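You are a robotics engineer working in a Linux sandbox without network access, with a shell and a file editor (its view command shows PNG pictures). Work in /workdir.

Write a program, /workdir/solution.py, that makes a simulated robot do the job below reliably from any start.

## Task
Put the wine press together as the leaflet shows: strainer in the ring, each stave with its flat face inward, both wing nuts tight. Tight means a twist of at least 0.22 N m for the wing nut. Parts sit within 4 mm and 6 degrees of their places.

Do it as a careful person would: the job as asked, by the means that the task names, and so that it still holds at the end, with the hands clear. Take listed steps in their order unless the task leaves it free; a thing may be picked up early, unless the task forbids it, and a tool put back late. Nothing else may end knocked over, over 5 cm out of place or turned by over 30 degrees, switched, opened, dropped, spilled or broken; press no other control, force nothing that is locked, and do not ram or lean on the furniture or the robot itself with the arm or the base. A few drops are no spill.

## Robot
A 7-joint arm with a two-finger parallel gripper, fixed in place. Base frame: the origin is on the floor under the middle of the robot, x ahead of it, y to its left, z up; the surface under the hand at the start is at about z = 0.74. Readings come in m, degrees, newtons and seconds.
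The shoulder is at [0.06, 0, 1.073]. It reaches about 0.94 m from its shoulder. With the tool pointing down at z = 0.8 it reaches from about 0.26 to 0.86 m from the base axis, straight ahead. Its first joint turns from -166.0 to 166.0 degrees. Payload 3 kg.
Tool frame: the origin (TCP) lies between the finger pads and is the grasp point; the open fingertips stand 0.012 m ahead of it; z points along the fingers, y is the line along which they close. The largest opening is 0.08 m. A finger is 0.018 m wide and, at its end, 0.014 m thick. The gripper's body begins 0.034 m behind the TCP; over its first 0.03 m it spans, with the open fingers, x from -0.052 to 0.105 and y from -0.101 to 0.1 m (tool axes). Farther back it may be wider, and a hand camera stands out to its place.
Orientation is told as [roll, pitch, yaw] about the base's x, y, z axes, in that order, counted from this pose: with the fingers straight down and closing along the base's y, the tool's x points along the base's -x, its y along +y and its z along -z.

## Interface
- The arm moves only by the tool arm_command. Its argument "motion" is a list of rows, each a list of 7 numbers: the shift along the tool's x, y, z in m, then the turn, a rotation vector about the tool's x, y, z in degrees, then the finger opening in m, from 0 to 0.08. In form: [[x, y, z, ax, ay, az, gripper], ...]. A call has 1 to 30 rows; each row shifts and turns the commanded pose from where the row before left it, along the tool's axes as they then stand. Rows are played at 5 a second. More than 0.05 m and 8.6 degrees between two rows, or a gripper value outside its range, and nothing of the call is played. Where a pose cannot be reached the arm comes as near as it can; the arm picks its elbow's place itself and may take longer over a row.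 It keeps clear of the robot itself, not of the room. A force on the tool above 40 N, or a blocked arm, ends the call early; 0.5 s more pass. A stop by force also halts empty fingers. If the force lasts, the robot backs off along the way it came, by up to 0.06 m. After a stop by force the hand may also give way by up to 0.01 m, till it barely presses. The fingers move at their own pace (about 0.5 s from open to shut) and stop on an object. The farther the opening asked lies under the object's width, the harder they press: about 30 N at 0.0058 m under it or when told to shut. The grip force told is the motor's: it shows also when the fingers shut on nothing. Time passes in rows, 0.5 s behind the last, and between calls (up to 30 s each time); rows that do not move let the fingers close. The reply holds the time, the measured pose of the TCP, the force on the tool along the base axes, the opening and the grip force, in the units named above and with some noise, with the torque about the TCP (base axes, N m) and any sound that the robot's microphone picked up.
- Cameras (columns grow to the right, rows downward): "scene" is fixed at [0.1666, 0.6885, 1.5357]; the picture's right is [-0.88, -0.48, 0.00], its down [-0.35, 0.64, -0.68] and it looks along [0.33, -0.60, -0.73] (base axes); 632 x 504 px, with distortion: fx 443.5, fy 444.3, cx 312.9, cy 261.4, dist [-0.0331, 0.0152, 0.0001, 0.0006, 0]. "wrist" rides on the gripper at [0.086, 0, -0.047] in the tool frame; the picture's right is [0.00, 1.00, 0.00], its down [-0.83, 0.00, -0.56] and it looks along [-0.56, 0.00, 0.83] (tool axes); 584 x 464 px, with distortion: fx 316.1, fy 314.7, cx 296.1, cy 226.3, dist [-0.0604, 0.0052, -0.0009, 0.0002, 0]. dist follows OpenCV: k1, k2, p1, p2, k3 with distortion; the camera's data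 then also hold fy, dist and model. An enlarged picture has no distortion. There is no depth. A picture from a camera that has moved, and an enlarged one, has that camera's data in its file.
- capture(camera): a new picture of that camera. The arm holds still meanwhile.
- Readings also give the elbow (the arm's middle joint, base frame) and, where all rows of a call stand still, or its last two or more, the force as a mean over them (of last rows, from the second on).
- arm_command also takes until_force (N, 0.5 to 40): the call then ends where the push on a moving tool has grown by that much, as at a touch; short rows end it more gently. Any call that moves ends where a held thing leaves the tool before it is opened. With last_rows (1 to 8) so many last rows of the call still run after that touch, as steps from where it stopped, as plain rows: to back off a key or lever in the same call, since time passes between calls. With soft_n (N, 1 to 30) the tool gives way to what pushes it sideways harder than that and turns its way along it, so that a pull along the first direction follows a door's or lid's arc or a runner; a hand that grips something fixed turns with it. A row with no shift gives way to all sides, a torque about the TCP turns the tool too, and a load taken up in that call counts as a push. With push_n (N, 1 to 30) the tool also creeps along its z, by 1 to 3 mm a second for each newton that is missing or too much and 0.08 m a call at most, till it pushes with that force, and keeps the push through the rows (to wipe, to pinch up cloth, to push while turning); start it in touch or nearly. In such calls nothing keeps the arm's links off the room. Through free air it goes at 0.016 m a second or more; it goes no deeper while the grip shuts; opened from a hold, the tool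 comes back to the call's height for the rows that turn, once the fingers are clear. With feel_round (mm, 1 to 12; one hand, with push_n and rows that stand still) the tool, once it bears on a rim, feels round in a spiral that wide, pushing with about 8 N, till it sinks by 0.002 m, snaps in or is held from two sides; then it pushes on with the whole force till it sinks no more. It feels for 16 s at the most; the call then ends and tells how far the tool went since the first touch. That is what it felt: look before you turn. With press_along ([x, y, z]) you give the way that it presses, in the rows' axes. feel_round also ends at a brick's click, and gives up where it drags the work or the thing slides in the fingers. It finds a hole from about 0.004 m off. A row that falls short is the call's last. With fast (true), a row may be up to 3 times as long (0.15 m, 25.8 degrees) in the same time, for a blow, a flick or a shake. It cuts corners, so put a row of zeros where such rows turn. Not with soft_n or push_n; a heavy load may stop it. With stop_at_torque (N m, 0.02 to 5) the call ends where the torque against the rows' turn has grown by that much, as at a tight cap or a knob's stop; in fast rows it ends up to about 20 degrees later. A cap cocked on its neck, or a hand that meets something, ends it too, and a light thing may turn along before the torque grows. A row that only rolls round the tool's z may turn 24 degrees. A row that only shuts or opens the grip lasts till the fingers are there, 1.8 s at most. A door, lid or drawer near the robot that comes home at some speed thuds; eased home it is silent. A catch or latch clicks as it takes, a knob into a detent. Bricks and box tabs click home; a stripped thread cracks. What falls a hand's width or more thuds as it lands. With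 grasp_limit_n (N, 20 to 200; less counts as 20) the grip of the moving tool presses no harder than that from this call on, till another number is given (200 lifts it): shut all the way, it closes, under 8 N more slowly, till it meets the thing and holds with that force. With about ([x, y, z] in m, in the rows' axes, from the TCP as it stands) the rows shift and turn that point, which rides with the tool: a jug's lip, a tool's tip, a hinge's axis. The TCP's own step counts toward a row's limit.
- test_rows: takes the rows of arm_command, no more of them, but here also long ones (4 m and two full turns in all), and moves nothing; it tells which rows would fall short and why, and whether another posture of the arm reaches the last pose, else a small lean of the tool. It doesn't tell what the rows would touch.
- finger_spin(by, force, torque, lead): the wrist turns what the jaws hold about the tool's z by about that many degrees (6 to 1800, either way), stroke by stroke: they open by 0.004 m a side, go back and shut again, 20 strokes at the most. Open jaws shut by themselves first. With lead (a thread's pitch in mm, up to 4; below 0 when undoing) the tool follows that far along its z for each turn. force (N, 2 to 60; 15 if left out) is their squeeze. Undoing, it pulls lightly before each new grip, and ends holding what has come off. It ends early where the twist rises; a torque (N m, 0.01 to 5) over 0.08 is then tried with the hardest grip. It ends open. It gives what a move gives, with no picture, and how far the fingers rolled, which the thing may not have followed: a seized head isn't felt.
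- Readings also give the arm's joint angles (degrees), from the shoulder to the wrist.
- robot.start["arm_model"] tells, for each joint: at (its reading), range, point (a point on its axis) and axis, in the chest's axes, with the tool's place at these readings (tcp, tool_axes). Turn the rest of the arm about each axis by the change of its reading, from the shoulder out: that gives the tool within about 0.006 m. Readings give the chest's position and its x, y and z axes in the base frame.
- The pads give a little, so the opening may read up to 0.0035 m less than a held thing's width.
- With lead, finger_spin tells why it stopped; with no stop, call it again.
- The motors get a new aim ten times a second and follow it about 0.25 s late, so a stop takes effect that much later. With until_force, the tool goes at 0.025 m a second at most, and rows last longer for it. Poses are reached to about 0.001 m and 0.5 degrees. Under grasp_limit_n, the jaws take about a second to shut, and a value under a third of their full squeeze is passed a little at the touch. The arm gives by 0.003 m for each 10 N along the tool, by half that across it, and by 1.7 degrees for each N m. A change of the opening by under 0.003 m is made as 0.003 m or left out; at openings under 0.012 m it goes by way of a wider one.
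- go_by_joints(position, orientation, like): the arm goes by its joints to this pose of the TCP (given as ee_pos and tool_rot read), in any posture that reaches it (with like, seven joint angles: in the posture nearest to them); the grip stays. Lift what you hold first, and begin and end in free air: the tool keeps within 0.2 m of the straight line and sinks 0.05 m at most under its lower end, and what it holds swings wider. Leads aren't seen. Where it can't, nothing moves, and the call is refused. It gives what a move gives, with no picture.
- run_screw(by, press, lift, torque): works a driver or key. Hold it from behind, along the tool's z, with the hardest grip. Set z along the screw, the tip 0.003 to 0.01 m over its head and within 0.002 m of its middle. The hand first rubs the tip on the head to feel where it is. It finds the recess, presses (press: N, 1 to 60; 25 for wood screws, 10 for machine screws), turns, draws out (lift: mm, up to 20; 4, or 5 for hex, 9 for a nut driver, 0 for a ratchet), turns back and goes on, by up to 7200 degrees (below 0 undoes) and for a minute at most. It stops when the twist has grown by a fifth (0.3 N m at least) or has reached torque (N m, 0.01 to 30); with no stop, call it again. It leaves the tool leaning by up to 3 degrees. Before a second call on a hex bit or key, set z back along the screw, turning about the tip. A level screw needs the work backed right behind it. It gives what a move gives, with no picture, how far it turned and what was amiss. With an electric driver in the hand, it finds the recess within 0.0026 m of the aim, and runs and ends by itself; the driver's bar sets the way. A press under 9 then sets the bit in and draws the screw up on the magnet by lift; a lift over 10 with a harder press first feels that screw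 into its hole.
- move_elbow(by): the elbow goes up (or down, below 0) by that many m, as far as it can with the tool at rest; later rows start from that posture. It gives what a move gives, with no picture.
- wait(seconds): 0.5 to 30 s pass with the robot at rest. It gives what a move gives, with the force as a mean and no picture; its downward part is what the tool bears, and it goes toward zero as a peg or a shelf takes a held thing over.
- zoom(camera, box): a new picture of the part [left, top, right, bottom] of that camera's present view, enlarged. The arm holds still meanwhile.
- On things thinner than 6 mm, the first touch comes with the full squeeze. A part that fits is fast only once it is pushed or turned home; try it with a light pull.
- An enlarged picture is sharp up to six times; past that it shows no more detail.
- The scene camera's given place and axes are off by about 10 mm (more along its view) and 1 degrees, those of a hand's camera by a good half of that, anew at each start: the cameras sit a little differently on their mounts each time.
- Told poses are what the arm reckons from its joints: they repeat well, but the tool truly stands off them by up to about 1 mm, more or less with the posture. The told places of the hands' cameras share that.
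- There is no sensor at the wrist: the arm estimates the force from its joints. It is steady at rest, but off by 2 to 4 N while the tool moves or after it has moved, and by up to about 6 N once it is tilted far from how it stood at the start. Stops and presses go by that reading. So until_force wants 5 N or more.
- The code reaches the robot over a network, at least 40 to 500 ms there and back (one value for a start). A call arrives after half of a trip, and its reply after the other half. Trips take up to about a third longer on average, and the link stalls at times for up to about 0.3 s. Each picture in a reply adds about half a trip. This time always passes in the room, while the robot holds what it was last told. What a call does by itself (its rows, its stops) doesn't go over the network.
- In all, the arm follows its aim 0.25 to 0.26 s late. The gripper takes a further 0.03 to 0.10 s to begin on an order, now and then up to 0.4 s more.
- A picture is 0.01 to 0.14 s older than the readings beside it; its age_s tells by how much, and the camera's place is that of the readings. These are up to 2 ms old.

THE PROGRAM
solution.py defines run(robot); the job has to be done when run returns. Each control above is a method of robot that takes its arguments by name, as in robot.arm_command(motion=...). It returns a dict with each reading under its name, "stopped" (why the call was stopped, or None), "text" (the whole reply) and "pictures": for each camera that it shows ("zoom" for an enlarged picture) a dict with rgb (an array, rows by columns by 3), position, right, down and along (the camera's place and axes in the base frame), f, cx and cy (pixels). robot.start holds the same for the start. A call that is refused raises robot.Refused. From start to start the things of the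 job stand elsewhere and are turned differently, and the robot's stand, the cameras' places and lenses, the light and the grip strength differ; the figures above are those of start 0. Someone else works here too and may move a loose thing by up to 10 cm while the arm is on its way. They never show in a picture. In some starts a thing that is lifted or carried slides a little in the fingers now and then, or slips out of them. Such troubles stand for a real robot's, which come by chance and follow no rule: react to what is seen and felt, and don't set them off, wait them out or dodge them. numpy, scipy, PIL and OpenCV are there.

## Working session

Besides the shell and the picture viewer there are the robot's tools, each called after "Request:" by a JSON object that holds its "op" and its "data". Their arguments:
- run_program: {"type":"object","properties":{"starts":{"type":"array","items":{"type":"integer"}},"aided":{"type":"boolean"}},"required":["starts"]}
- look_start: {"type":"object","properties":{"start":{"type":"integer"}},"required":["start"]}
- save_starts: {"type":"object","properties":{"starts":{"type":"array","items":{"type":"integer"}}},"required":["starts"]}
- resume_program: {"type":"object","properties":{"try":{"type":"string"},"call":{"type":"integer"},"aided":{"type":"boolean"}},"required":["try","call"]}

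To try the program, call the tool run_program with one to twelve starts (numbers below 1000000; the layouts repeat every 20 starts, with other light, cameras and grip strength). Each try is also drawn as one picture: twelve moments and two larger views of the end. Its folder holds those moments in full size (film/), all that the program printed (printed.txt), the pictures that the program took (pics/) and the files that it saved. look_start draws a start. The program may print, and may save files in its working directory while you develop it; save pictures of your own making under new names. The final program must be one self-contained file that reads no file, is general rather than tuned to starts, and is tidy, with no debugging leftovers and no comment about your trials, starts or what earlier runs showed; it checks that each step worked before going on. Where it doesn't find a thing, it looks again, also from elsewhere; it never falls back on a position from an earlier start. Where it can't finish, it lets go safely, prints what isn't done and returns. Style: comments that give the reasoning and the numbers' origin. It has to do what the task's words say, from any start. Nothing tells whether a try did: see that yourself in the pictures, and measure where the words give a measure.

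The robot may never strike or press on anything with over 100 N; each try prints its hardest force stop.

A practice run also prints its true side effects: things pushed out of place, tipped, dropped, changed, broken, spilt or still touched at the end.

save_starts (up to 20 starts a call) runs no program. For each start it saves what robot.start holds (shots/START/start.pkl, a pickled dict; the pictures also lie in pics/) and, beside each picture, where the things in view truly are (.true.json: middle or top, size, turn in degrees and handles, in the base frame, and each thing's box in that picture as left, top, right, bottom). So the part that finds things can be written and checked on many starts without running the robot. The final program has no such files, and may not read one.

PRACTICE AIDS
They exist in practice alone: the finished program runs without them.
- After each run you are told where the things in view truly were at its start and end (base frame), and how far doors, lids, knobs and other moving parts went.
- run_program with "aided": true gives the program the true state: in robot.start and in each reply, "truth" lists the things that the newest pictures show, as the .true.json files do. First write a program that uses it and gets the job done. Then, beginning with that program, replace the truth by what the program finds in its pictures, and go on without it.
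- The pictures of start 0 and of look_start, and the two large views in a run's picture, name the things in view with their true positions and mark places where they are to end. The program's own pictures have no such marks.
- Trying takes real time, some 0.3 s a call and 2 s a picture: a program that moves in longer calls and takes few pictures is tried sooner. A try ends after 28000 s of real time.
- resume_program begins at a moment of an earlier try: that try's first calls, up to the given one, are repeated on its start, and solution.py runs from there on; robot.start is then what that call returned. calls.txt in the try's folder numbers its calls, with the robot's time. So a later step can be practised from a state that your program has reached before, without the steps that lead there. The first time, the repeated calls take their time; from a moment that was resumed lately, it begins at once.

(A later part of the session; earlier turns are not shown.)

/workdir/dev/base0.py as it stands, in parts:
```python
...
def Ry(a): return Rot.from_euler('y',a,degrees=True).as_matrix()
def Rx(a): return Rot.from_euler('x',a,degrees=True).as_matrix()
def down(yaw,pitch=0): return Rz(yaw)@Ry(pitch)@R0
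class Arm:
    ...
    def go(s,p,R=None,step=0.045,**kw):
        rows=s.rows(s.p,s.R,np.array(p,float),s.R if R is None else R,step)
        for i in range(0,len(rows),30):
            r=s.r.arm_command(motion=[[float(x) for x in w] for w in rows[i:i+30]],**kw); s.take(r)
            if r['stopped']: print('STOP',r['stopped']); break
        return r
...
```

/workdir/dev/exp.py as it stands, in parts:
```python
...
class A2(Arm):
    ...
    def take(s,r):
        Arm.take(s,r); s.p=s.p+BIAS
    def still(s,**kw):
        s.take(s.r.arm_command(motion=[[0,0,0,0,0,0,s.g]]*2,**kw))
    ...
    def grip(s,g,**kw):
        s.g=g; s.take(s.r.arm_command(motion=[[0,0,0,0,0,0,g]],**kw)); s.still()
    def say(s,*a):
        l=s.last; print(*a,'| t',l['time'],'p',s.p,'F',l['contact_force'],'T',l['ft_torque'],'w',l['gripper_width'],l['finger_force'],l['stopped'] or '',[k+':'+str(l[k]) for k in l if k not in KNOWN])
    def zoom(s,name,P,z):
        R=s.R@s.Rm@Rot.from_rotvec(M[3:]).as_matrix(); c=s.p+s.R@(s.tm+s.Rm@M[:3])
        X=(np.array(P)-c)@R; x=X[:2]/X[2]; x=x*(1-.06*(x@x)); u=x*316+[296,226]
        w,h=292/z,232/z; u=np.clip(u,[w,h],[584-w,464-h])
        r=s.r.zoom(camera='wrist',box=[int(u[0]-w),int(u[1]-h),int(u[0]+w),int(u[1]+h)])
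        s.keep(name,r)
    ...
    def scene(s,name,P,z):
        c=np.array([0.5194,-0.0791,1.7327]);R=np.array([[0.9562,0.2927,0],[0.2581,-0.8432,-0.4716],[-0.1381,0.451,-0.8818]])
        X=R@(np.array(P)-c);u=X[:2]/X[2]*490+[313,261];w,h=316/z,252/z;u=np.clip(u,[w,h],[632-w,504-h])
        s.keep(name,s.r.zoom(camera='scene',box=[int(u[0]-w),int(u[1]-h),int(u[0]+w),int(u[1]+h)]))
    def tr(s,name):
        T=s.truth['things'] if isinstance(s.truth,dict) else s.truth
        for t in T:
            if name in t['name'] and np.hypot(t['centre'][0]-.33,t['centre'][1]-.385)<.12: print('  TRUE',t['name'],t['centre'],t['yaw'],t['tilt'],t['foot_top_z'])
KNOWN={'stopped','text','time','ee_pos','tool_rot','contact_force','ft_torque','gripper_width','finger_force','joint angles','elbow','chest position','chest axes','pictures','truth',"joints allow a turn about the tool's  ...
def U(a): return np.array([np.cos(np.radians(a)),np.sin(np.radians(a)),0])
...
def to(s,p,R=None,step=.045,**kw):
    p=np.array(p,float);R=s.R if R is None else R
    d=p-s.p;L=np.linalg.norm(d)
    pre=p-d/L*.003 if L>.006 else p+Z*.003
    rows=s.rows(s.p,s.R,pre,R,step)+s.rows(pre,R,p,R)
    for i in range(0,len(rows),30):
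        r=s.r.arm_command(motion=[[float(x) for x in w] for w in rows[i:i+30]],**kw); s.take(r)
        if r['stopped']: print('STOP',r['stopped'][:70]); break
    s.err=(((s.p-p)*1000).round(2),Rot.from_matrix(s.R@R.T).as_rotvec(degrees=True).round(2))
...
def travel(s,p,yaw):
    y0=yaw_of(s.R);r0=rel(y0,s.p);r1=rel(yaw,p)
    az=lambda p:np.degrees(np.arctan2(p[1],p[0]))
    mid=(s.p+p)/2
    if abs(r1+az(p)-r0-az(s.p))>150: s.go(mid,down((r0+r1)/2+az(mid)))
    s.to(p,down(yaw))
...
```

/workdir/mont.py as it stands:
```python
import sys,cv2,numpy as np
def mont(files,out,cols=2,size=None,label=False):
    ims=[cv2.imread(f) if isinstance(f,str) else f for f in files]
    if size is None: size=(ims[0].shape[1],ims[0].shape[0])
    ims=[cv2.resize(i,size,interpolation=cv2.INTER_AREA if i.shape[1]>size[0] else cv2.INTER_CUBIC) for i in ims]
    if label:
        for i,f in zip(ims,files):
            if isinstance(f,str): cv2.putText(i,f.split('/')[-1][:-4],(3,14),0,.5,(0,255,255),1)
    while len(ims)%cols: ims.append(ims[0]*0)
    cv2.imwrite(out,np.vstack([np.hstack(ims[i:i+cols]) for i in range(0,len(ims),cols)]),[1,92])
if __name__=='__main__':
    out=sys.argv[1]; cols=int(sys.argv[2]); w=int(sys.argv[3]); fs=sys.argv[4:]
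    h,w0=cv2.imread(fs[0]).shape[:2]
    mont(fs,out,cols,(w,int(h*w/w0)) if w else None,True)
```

```bash
cd /workdir; D=runs/007_start11; grep -v STOP $D/printed.txt | grep -v TRUE | sed 's/array//g; s/stopped in.*/S/' | cut -c1-130 | head -26; tail -3 $D/calls.txt; python3 mont.py v/a.jpg 3 560 $D/{h0,w0,h7,h11,end,end_s}.png
```

```text
n 240 med 0.181 in 1.0
{'x': 0.32518, 'y': 0.38105, 'z': 0.805, 'yaw': -16.28313, 'ro': 0.068, 'ri': 0.0473, 'a': 0.0518, 'b': 0.0621, 'w': 0.01216}
0 -1 (([0.1, 0.3, 0.1]), ([-0.04,  0.14,  0.2 ])) (([-0.19,  0.05, -0.6 ]), ([ 0.  ,  0.  , -0.22]))
down | t 119.5 p [0.2852 0.4224 0.9094] F [-0.6, -2.5, 0.9] T [0.27, -0.19, -0.02] w 0.0092 28.1 S
1 -1 (([ 0.13, -0.52,  0.4 ]), ([-0.09,  0.05,  0.4 ])) (([ 0.03, -0.74,  0.4 ]), ([ 0.34,  0.11, -0.02]))
down | t 142.8 p [0.2705 0.3977 0.894 ] F [0.2, 0.2, 1.6] T [-0.05, 0.01, -0.05] w 0.0092 28.5 S
2 -1 (([ 0.35, -0.04,  0.5 ]), ([ 0.18,  0.13, -0.2 ])) (([-0.21,  0.56,  0.1 ]), ([ 0.1 ,  0.02, -0.22]))
down | t 164.3 p [0.2699 0.3672 0.9046] F [-1.5, -0.5, -1.2] T [-0.03, -0.27, -0.09] w 0.0092 27.5  []
3 -1 (([ 0.28, -0.87,  0.1 ]), ([-0.18,  0.1 , -0.  ])) (([-0.09,  0.24, -0.5 ]), ([ 0.21, -0.22, -0.32]))
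down | t 185.8 p [0.284  0.3419 0.9088] F [-0.4, -2.8, -0.7] T [0.12, -0.18, -0.14] w 0.0094 28.6 S
4 -1 (([-0.05, -0.17,  0.2 ]), ([ 0. ,  0. , -0.1])) (([-0.6 , -0.04, -0.1 ]), ([-0.04,  0.22, -0.12]))
down | t 205.9 p [0.3092 0.3265 0.9037] F [-0.4, -0.2, 0.5] T [0.02, -0.24, -0.09] w 0.0094 28.0  []
5 -1 (([-0.42, -0.39,  0.3 ]), ([ 0.13, -0.18, -0.1 ])) (([ 0.4 , -0.08, -0.5 ]), ([ 0.05, -0.19,  0.08]))
down | t 227.1 p [0.3383 0.3257 0.894 ] F [-2.0, -0.6, 1.4] T [-0.11, -0.36, -0.07] w 0.0092 28.0 S
6 -1 (([ 0.  ,  0.19, -0.4 ]), ([-0.14, -0.04,  0.1 ])) (([ 0.62, -0.16,  0.5 ]), ([ 0.15,  0.28, -0.02]))
down | t 248.1 p [0.3641 0.3403 0.9036] F [0.4, 0.9, 2.0] T [-0.1, -0.2, -0.04] w 0.0092 27.9  []
7 1 (([ 0.33, -0.03, -0.9 ]), ([ 0. ,  0. , -0.1])) (([-0.4 , -0.67,  0.2 ]), ([ 0.07, -0.12, -0.02]))
down | t 276.7 p [0.3796 0.3655 0.8926] F [-1.2, -0.9, 3.9] T [-0.03, -0.33, -0.09] w 0.0094 28.4 S
8 1 (([-0.1 , -0.14,  0.3 ]), ([-0.14, -0.04,  0.2 ])) (([-0.36, -0.57, -1.  ]), ([ 0.19,  0.05, -0.22]))
down | t 300.3 p [0.3803 0.3951 0.9041] F [0.7, -0.7, 0.7] T [-0.06, -0.19, -0.06] w 0.0092 28.5  []
9 -1 (([ 0.12, -0.26, -0.1 ]), ([ 0.18,  0.13, -0.  ])) (([0.22, 0.75, 0.5 ]), ([ 0.07, -0.07,  0.18]))
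down | t 325.9 p [0.3661 0.4197 0.8937] F [-1.1, -1.1, 1.2] T [0.08, -0.27, -0.07] w 0.0094 27.8 S
10 -1 (([-0.25,  0.42,  0.3 ]), ([-0.14, -0.26, -0.1 ])) (([-0.06, -0.37,  0.2 ]), ([-0.14,  0.25, -0.22]))
down | t 354.1 p [0.3409 0.4362 0.9039] F [0.6, -0.8, 1.7] T [-0.08, -0.16, -0.08] w 0.0092 28.0  []
11 -1 (([-0.42,  0.1 , -0.2 ]), ([-0.18, -0.13,  0.2 ])) (([-0.17,  0.17, -0.2 ]), ([-0.17,  0.27,  0.38]))
down | t 381.6 p [0.3117 0.4368 0.8934] F [0.3, -1.4, 1.4] T [0.05, -0.24, 0.05] w 0.0094 28.3 S
295 385.7 s arm_command
296 385.8 s zoom
297 386.0 s zoom
```

View /workdir/v/a.jpg

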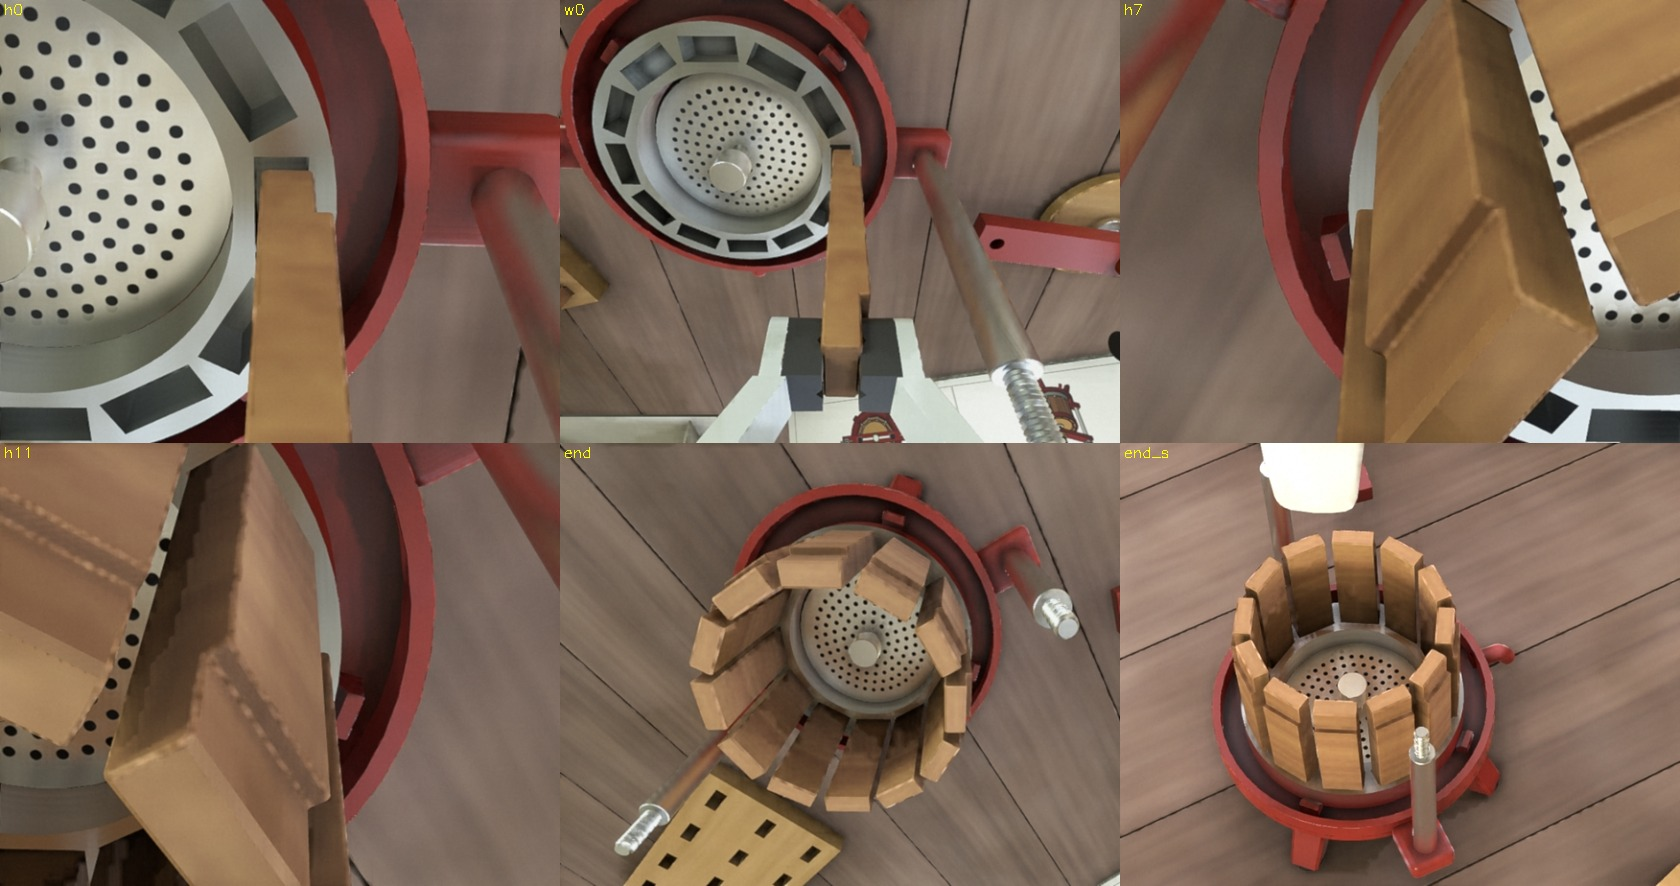

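```bash
cd /workdir; sed -i "s/,l\['stopped'\] or '',\[k+':'+str(l\[k\]) for k in l if k not in KNOWN\])/,(l['stopped'] or '')[:50],[k+':'+str(l[k])[:90] for k in l if k not in KNOWN and not k.startswith(('stopped','mean f'))])/; s/print('STOP',r\['stopped'\]\[:70\]); break/break/" dev/exp.py; sed -i "s/print('STOP',r\['stopped'\]); break/break/" dev/base0.py
cat dev/base0.py dev/meas.py dev/exp.py - > solution.py <<'E'
def run(robot):
    a=A2(robot,.03)
    H=np.array([-.0596,.6606,0]);C=np.array([.3252,.3811,0])
    ga=0; a.travel(H+U(ga)*.066+Z*1.03,ga+90);G=H+U(ga)*.066+Z*(.758-.008+.012);a.to(G+Z*.02);a.to(G,down(ga+90));a.grip(0);a.say('hoop');a.to(G+Z*.03,step=.01);a.to(G+Z*.27)
    pa=PY-90;G=C+U(pa)*.066;R=down(pa+90);a.travel(G+Z*1.03,pa+90);a.to(G+Z*.94,R);a.to(G+Z*.921,R);print(a.err);a.zoom('hoop0',C+Z*.89,1.05);a.tr('hoop')
    a.go(G+Z*.9,R,step=.003,until_force=6);a.say('down');a.zoom('hoop1',C+Z*.89,1.05);a.tr('hoop')
    a.grip(.016);a.to(a.p+Z*.12);a.zoom('hoop2',C+Z*.89,1.5);a.tr('hoop')
    B=np.array([.2033,.6346,0]);a.g=.05;a.travel(B+Z*1.03,124.7);R=down(124.7);a.to(B+Z*.89,R);a.to(B+Z*.858,R);a.grip(0);a.say('beam');a.to(B+Z*.88,step=.01);a.to(B+Z*1.06);a.still();a.say('up')
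    a.zoom('beam0',a.p-Z*.09,1.05)
    R=down(PY);G=np.array([.3254,.3815,0]);a.travel(G+Z*1.06,PY);a.to(G+Z*1.027,R);print(a.err);a.zoom('beam1',a.p-Z*.09,1.05);a.scene('beam_s',G+Z*.92,4)
    a.go(G+Z*.99,R,step=.003,until_force=6);a.say('down');a.scene('beam_s2',G+Z*.92,4)
    a.grip(.05);a.to(a.p+Z*.1);a.zoom('beam2',C+Z*.92,1.2);a.tr('ring');a.tr('pan')
    P=np.array([.5,.2,1.2]);a.g=.046;a.to(a.p+Z*.05)
    for i,R in enumerate([down(10)@Rx(55),down(10)@Rx(-20),down(100)@Ry(-60)]):
        a.to(P,R);a.scene(f'hand{i}',a.p-a.R[:,2]*.04,2.2);print(a.q)
E
```

```text
(no output)
```

Request:
{"op": "resume_program", "data": {"try": "007_start11", "call": 295, "aided": true}}

```text
start 11: the program ran to its end; ended at 448 s after 43 calls; force stops 0; side effects: press stave on the floor; picture: runs/008_start11/film.png
truly, at the start (base frame, m): press pan middle [0.335, 0.39, 0.838], turned 132.0 degrees; stave ring middle [0.084, 0.487, 0.75], turned -53.0 degrees; round strainer middle [0.472, 0.5, 0.756], turned -40.0 degrees; oak stave middle [0.523, 0.258, 0.798], turned -119.0 degrees; oak stave middle [0.572, 0.231, 0.798], turned -119.0 degrees; oak stave middle [0.621, 0.204, 0.798], turned -119.0 degrees; oak stave middle [0.67, 0.177, 0.798], turned -119.0 degrees; oak stave middle [0.548, 0.303, 0.798], turned -119.0 degrees; oak stave middle [0.597, 0.276, 0.798], turned -119.0 degrees; oak stave middle [0.646, 0.249, 0.798], turned -119.0 degrees; oak stave middle [0.695, 0.223, 0.798], turned -119.0 degrees; oak stave middle [0.573, 0.349, 0.798], turned -119.0 degrees; oak stave middle [0.622, 0.322, 0.798], turned -119.0 degrees; oak stave middle [0.671, 0.295, 0.798], turned -119.0 degrees; oak stave middle [0.72, 0.268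, 0.798], turned -119.0 degrees; basket hoop middle [-0.059, 0.661, 0.749], turned -144.0 degrees
truly, at the end (base frame, m): press pan middle [0.335, 0.39, 0.838], turned 132.0 degrees; oak stave middle [0.179, 0.309, 0.746], turned 160.0 degrees; oak stave middle [0.67, 0.179, 0.798], turned -120.0 degrees; oak stave middle [0.674, 0.297, 0.798], turned -120.0 degrees; oak stave middle [0.722, 0.269, 0.798], turned -120.0 degrees; basket hoop middle [-0.063, 0.659, 0.749], turned -141.0 degrees; press crossbar middle [0.327, 0.382, 0.943], turned -48.0 degrees
hoop | t 398.4 p [0.0064 0.6613 0.7624] F [-1.2, -1.5, 0.8] T [0.08, -0.34, -0.11] w 0.0043 28.5  []
(array([ 0.13,  0.15, -0.6 ]), array([-0.13,  0.15, -0.  ]))
down | t 410.6 p [0.3745 0.4257 0.9002] F [0.8, 0.7, 1.1] T [-0.02, -0.04, -0.13] w 0.0 21.9  []
beam | t 421.5 p [0.2033 0.6348 0.8578] F [-1.3, 0.5, -0.1] T [-0.36, -0.31, 0.0] w 0.02 28.2  []
up | t 425.3 p [0.2036 0.6345 1.0601] F [-0.2, -0.9, -5.1] T [-0.04, -0.05, -0.15] w 0.02 28.1  []
(array([ 0.5,  0.2, -0.1]), array([ 0.14, -0.01, -0.1 ]))
down | t 432.2 p [0.326  0.3816 0.9978] F [0.4, -1.8, -3.7] T [0.19, 0.05, -0.14] w 0.02 28.2 stopped in row 13: the force on the tool changed b []
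  TRUE stave ring [0.326, 0.382, 0.795] -16.0 0 [0.785, 0.805]
  TRUE press pan [0.335, 0.39, 0.838] 132.0 0 [0.74, 0.936]
[  1.5   0.1  42.1 106.5 -45.5 105.8  34.2]
[ -0.5 -16.8  15.1 118.8  25.4  77.4  -1.4]
[  10.6  -14.2   -5.9  126.2   58.8   82.8 -111.6]
```

View /workdir/runs/008_start11/film.png

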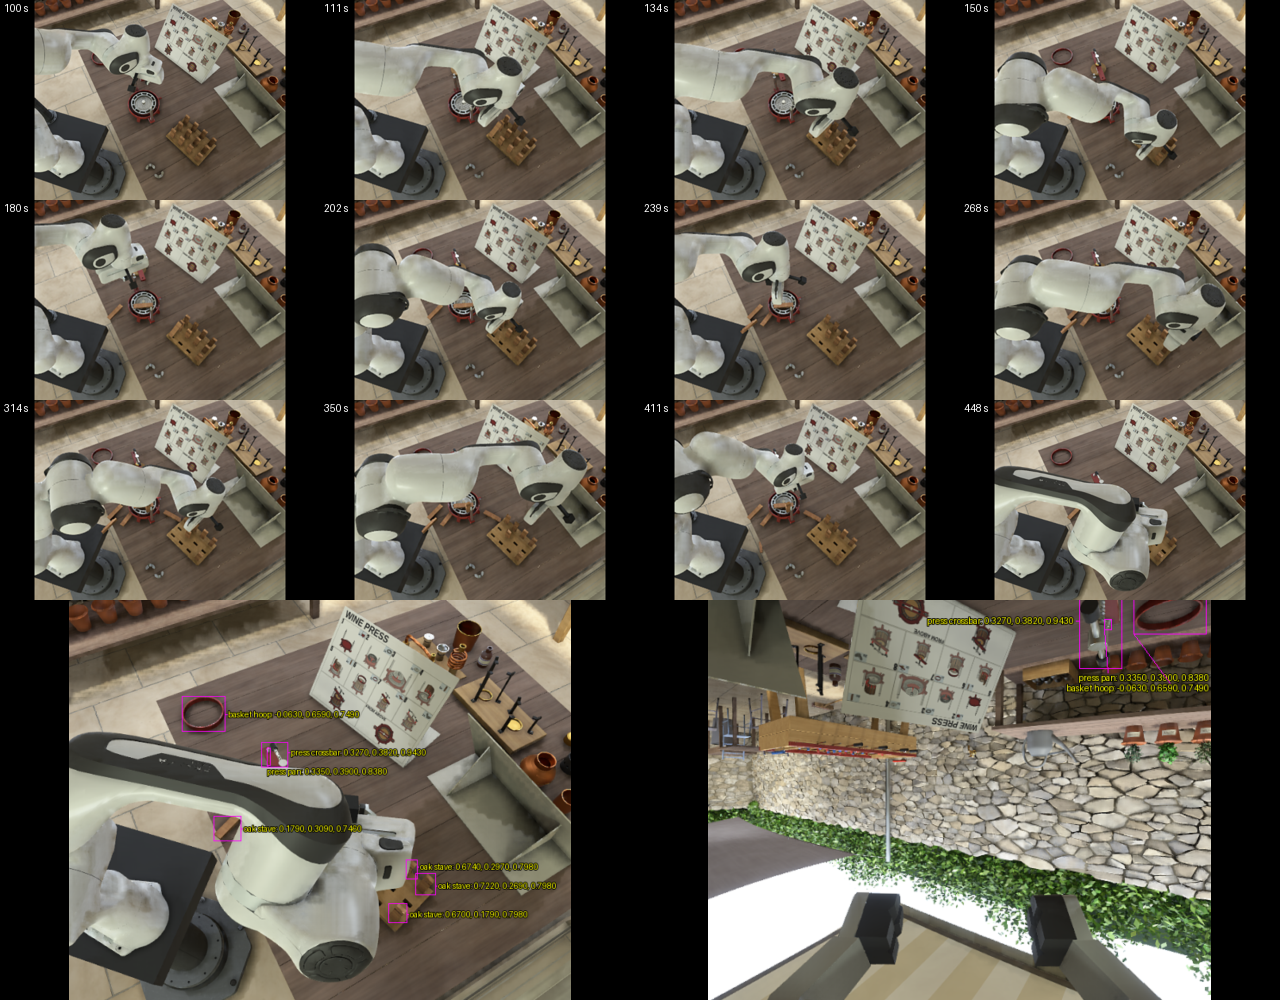

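```bash
cd /workdir; D=runs/008_start11; ls $D $D/film; diff <(head -295 $D/calls.txt) <(head -295 runs/007_start11/calls.txt) | head -12; python3 mont.py v/a.jpg 3 560 $D/{hoop0,beam1,beam_s2,hand0,hand1,hand2}.png
```

```text
runs/008_start11:
beam0.png
beam1.png
beam2.png
beam_s.png
beam_s2.png
calls.txt
film
film.png
hand0.png
hand1.png
hand2.png
hoop0.png
hoop1.png
hoop2.png
pics
printed.txt
shots.pkl
solution.py

runs/008_start11/film:
00_100s.png
01_111s.png
02_134s.png
03_150s.png
04_180s.png
05_202s.png
06_239s.png
07_268s.png
08_314s.png
09_350s.png
10_411s.png
11_448s.png
103,295c103,295
< 103 111.4 s arm_command
< 104 115.0 s arm_command
< 105 116.4 s arm_command
< 106 117.3 s arm_command
< 107 117.5 s zoom
< 108 117.7 s zoom
< 109 118.9 s arm_command
< 110 119.9 s arm_command
< 111 120.9 s arm_command
< 112 121.9 s arm_command
< 113 123.0 s arm_command
```

View /workdir/v/a.jpg

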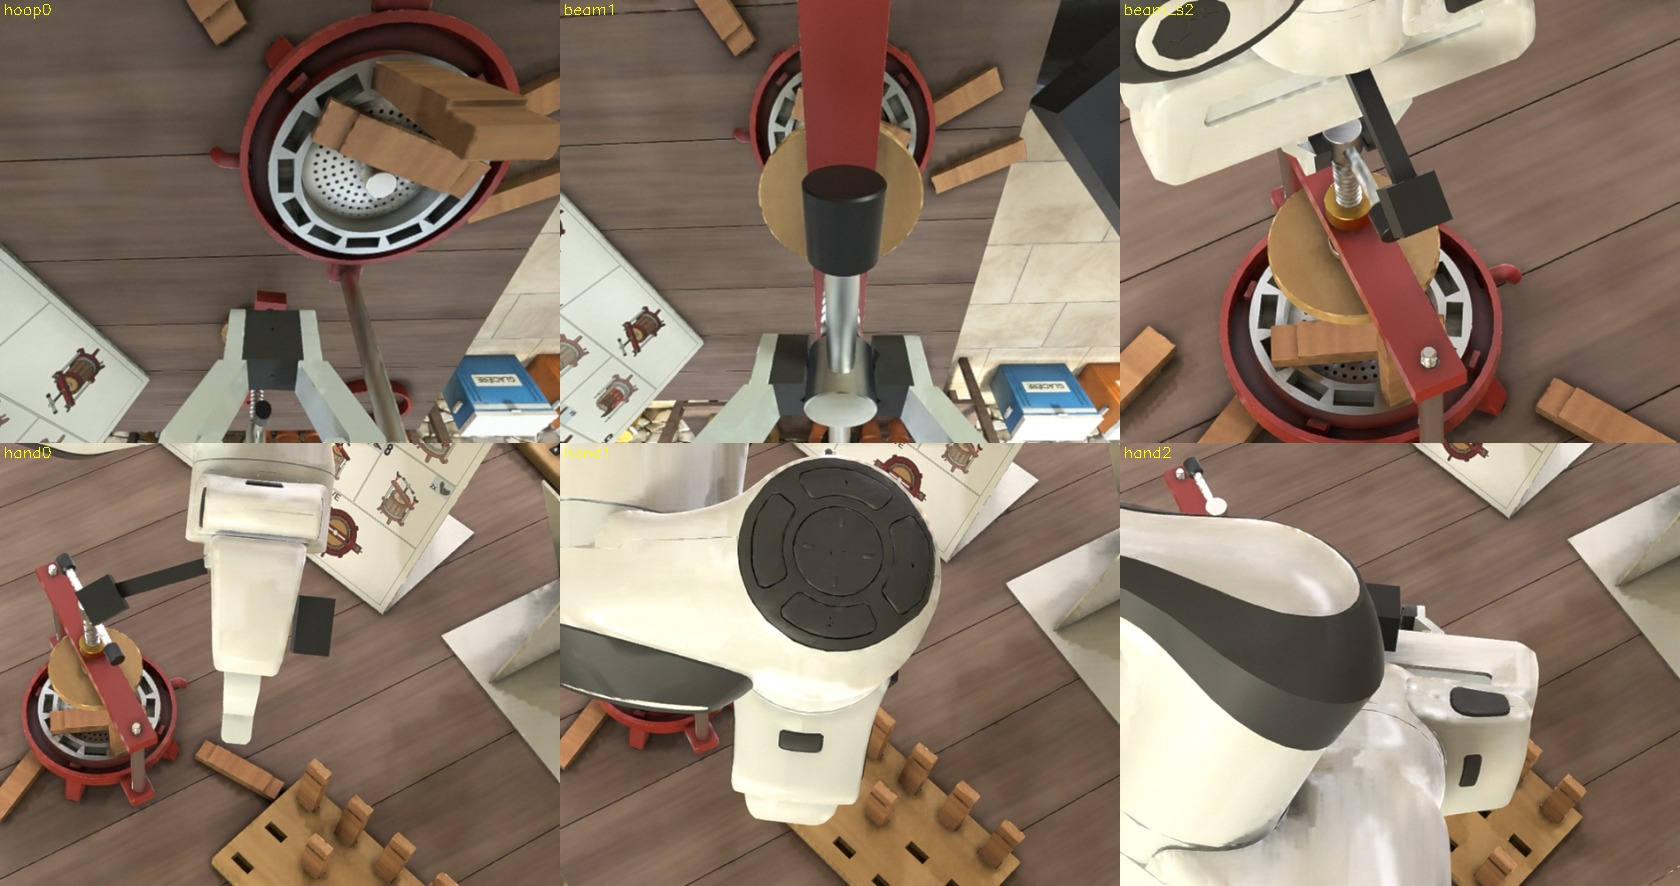

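```bash
cd /workdir; sed -i "s/def tr(s,name):/def tr(s,name,far=.12):/; s/t\['centre'\]\[1\]-.385)<.12/t['centre'][1]-.385)<far/" dev/exp.py
cat dev/base0.py dev/meas.py dev/exp.py - > solution.py <<'E'
def run(robot):
    a=A2(robot,.03)
    H=np.array([-.0596,.6606,0]);C=np.array([.3252,.3811,0])
    ga=0; a.travel(H+U(ga)*.066+Z*1.1,ga+90)
    for ov in (.016,.014,.012,.010):
        G=H+U(ga)*.066+Z*(.758-ov+.012);a.to(G+Z*.03);a.to(G,down(ga+90));a.grip(0);a.say('hoop',ov);a.to(G+Z*.02,step=.005);a.take(robot.wait(seconds=3));a.say('up')
        a.zoom(f'hoop{ov}',H+Z*.77,1.05);a.tr('hoop',9);a.to(G,step=.005);a.grip(.03)
    a.zoom('pads',a.p,2.5);a.to(a.p+Z*.3)
    B=np.array([.2033,.6346,0]);a.g=.05;a.travel(B+Z*1.03,124.7);R=down(124.7);a.to(B+Z*.89,R);a.to(B+Z*.858,R);a.grip(0);a.to(B+Z*.88,step=.01);a.to(B+Z*1.06)
    R=down(PY);G=np.array([.3254,.3815,0]);a.travel(G+Z*1.06,PY);a.to(G+Z*1.027,R)
    a.go(G+Z*.99,R,step=.003,until_force=6);a.say('down');a.grip(.05);a.to(a.p+Z*.06)
    K=G-U(PY)*.058   # knob
    a.g=0.02
    for name,dx,dy in [('box',-.042,0),('box y30',-.042,.03),('box y45',-.042,.045),('body',-.012,.07),('body x24',-.024,.07)]:
        P=K+U(PY)*(dx-.005)+U(PY+90)*dy
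        a.to(a.p*[1,1,0]+Z*1.03);a.to(P+Z*1.03,R);a.to(P+Z*.98,R);a.go(P+Z*.952,R,step=.003,until_force=5);a.say(name,'rel',round(1.005-a.p[2],4))
    a.to(a.p*[1,1,0]+Z*1.05);a.zoom('x',G+Z*.9,1.2);a.tr('pan');a.tr('cross')
    S=G-U(PY)*.104
    P=S-U(PY)*.045+Z*.925;a.g=0;a.to(P+Z*.1);a.to(P)
    for f in(8,14,20):
        a.go(P+U(PY)*.035,step=.002,until_force=f);a.still();a.say('push',f,(a.p-P)@U(PY));a.zoom('x',G+Z*.9,1.2);a.tr('pan');a.to(P)
    a.to(P+Z*.15)
E
```

```text
(no output)
```

Request:
{"op": "run_program", "data": {"starts": [11], "aided": true}}

```text
start 11: the program ran to its end; ended at 134 s after 93 calls; force stops 0; side effects: none; picture: runs/009_start11/film.png
truly, at the start (base frame, m): press pan middle [0.335, 0.39, 0.838], turned 132.0 degrees; stave ring middle [0.084, 0.487, 0.75], turned -53.0 degrees; round strainer middle [0.472, 0.5, 0.756], turned -40.0 degrees; oak stave middle [0.523, 0.258, 0.798], turned -119.0 degrees; oak stave middle [0.572, 0.231, 0.798], turned -119.0 degrees; oak stave middle [0.621, 0.204, 0.798], turned -119.0 degrees; oak stave middle [0.67, 0.177, 0.798], turned -119.0 degrees; oak stave middle [0.548, 0.303, 0.798], turned -119.0 degrees; oak stave middle [0.597, 0.276, 0.798], turned -119.0 degrees; oak stave middle [0.646, 0.249, 0.798], turned -119.0 degrees; oak stave middle [0.695, 0.223, 0.798], turned -119.0 degrees; oak stave middle [0.573, 0.349, 0.798], turned -119.0 degrees; oak stave middle [0.622, 0.322, 0.798], turned -119.0 degrees; oak stave middle [0.671, 0.295, 0.798], turned -119.0 degrees; oak stave middle [0.72, 0.268, 0.798], turned -119.0 degrees; basket hoop middle [-0.059, 0.661, 0.749], turned -144.0 degrees
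truly, at the end (base frame, m): press pan middle [0.335, 0.39, 0.838], turned 132.0 degrees; stave ring middle [0.084, 0.487, 0.75], turned -53.0 degrees; round strainer middle [0.472, 0.5, 0.756], turned -40.0 degrees; oak stave middle [0.523, 0.258, 0.798], turned -119.0 degrees; oak stave middle [0.572, 0.231, 0.798], turned -119.0 degrees; oak stave middle [0.621, 0.204, 0.798], turned -119.0 degrees; oak stave middle [0.67, 0.177, 0.798], turned -119.0 degrees; oak stave middle [0.548, 0.303, 0.798], turned -119.0 degrees; oak stave middle [0.597, 0.276, 0.798], turned -119.0 degrees; oak stave middle [0.646, 0.249, 0.798], turned -119.0 degrees; oak stave middle [0.695, 0.223, 0.798], turned -119.0 degrees; oak stave middle [0.573, 0.349, 0.798], turned -119.0 degrees; oak stave middle [0.622, 0.322, 0.798], turned -119.0 degrees; oak stave middle [0.671, 0.295, 0.798], turned -119.0 degrees; oak stave middle [0.72, 0.268, 0.798], turned -119.0 degrees; basket hoop middle [-0.059, 0.662, 0.749], turned -145.0 degrees
hoop 0.016 | t 9.5 p [0.0071 0.6612 0.7549] F [-1.5, -0.7, -0.1] T [0.01, -0.42, 0.01] w 0.0047 27.8  []
up | t 14.7 p [0.0056 0.6605 0.7735] F [-0.9, -1.2, -1.8] T [0.0, -0.37, -0.15] w 0.0047 28.1  []
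  TRUE basket hoop [-0.059, 0.661, 0.768] -144.0 0 [0.758, 0.777]
hoop 0.014 | t 22.4 p [0.0068 0.6613 0.7556] F [-0.7, -1.2, 0.4] T [-0.03, -0.28, 0.03] w 0.0047 28.0  []
up | t 27.7 p [0.006  0.6601 0.7758] F [-0.8, -0.3, -1.9] T [-0.23, -0.17, -0.17] w 0.0047 27.8  []
  TRUE basket hoop [-0.059, 0.66, 0.769] -144.0 0 [0.76, 0.778]
hoop 0.012 | t 35.4 p [0.0063 0.6614 0.7581] F [-0.3, -2.0, 0.6] T [0.06, -0.06, 0.06] w 0.0047 28.0  []
up | t 40.6 p [0.0066 0.6602 0.7775] F [0.8, -1.0, -2.1] T [0.06, -0.13, -0.11] w 0.0047 28.0  []
  TRUE basket hoop [-0.058, 0.661, 0.767] -144.0 1 [0.757, 0.778]
hoop 0.01 | t 48.4 p [0.0065 0.6609 0.7597] F [0.3, -0.2, 0.9] T [-0.13, 0.1, -0.08] w 0.0047 28.7  []
up | t 53.6 p [0.0064 0.6603 0.7799] F [0.1, 0.0, -1.5] T [-0.02, -0.17, -0.16] w 0.0047 27.5  []
  TRUE basket hoop [-0.059, 0.661, 0.769] -145.0 0 [0.759, 0.778]
down | t 75.7 p [0.3254 0.3812 0.9908] F [-1.4, -1.1, 1.3] T [0.02, -0.33, -0.06] w 0.0 21.3  []
box rel 0.0524 | t 85.3 p [0.3957 0.3043 0.9526] F [-0.8, -0.3, -0.2] T [-0.03, -0.16, 0.07] w 0.0202 0.0  []
box y30 rel 0.0538 | t 91.3 p [0.373  0.2834 0.9512] F [-0.5, 0.6, 2.0] T [-0.09, -0.1, -0.04] w 0.0202 0.0  []
box y45 rel 0.0522 | t 97.3 p [0.3627 0.273  0.9528] F [-1.2, -1.8, 0.8] T [0.1, -0.34, 0.05] w 0.0202 0.0  []
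body rel 0.0519 | t 103.3 p [0.3241 0.2788 0.9531] F [0.0, 0.3, 1.1] T [-0.1, -0.24, 0.04] w 0.0202 0.0  []
body x24 rel 0.0533 | t 109.2 p [0.3323 0.2698 0.9517] F [-0.4, -0.6, 0.9] T [-0.07, -0.11, -0.02] w 0.0202 0.0  []
  TRUE press pan [0.335, 0.39, 0.838] 132.0 0 [0.74, 0.936]
push 8 0.03254012332122622 | t 119.0 p [0.4036 0.2952 0.9253] F [0.7, -2.3, -0.8] T [0.23, -0.05, -0.07] w 0.0 20.5  []
  TRUE press pan [0.335, 0.39, 0.838] 132.0 0 [0.74, 0.936]
push 14 0.03244446097052362 | t 125.4 p [0.4033 0.2948 0.9247] F [4.3, -5.7, -0.8] T [0.08, -0.26, 0.02] w 0.0 20.3  []
  TRUE press pan [0.335, 0.39, 0.838] 132.0 0 [0.74, 0.936]
push 20 0.032458770814926985 | t 131.6 p [0.4035 0.295  0.9248] F [2.0, -7.0, -0.5] T [0.35, -0.33, -0.12] w 0.0 20.7  []
  TRUE press pan [0.335, 0.39, 0.838] 132.0 0 [0.74, 0.936]
```

```bash
cd /workdir; D=runs/009_start11; ls $D/film | tr '\n' ' '; python3 - <<'E'
import cv2,glob,sys
from mont import mont
D='runs/009_start11'
f=sorted(glob.glob(D+'/film/*'))
mont([cv2.imread(f[i])[60:330,100:440] for i in (5,6,7,11)]+[D+'/hoop0.01.png',D+'/pads.png'],'v/a.jpg',3,(500,397))
E
sed -n 38,52p $D/calls.txt | tr '\n' ';'
```

```text
00_0s.png 01_15s.png 02_28s.png 03_41s.png 04_54s.png 05_65s.png 06_77s.png 07_89s.png 08_101s.png 09_114s.png 10_127s.png 11_134s.png 38 53.8 s zoom;39 55.5 s arm_command;40 56.5 s arm_command;41 57.5 s arm_command;42 57.5 s zoom;43 59.8 s arm_command;44 61.7 s arm_command;45 63.3 s arm_command;46 64.3 s arm_command;47 65.5 s arm_command;48 66.5 s arm_command;49 67.7 s arm_command;50 69.3 s arm_command;51 71.5 s arm_command;52 72.5 s arm_command;
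```

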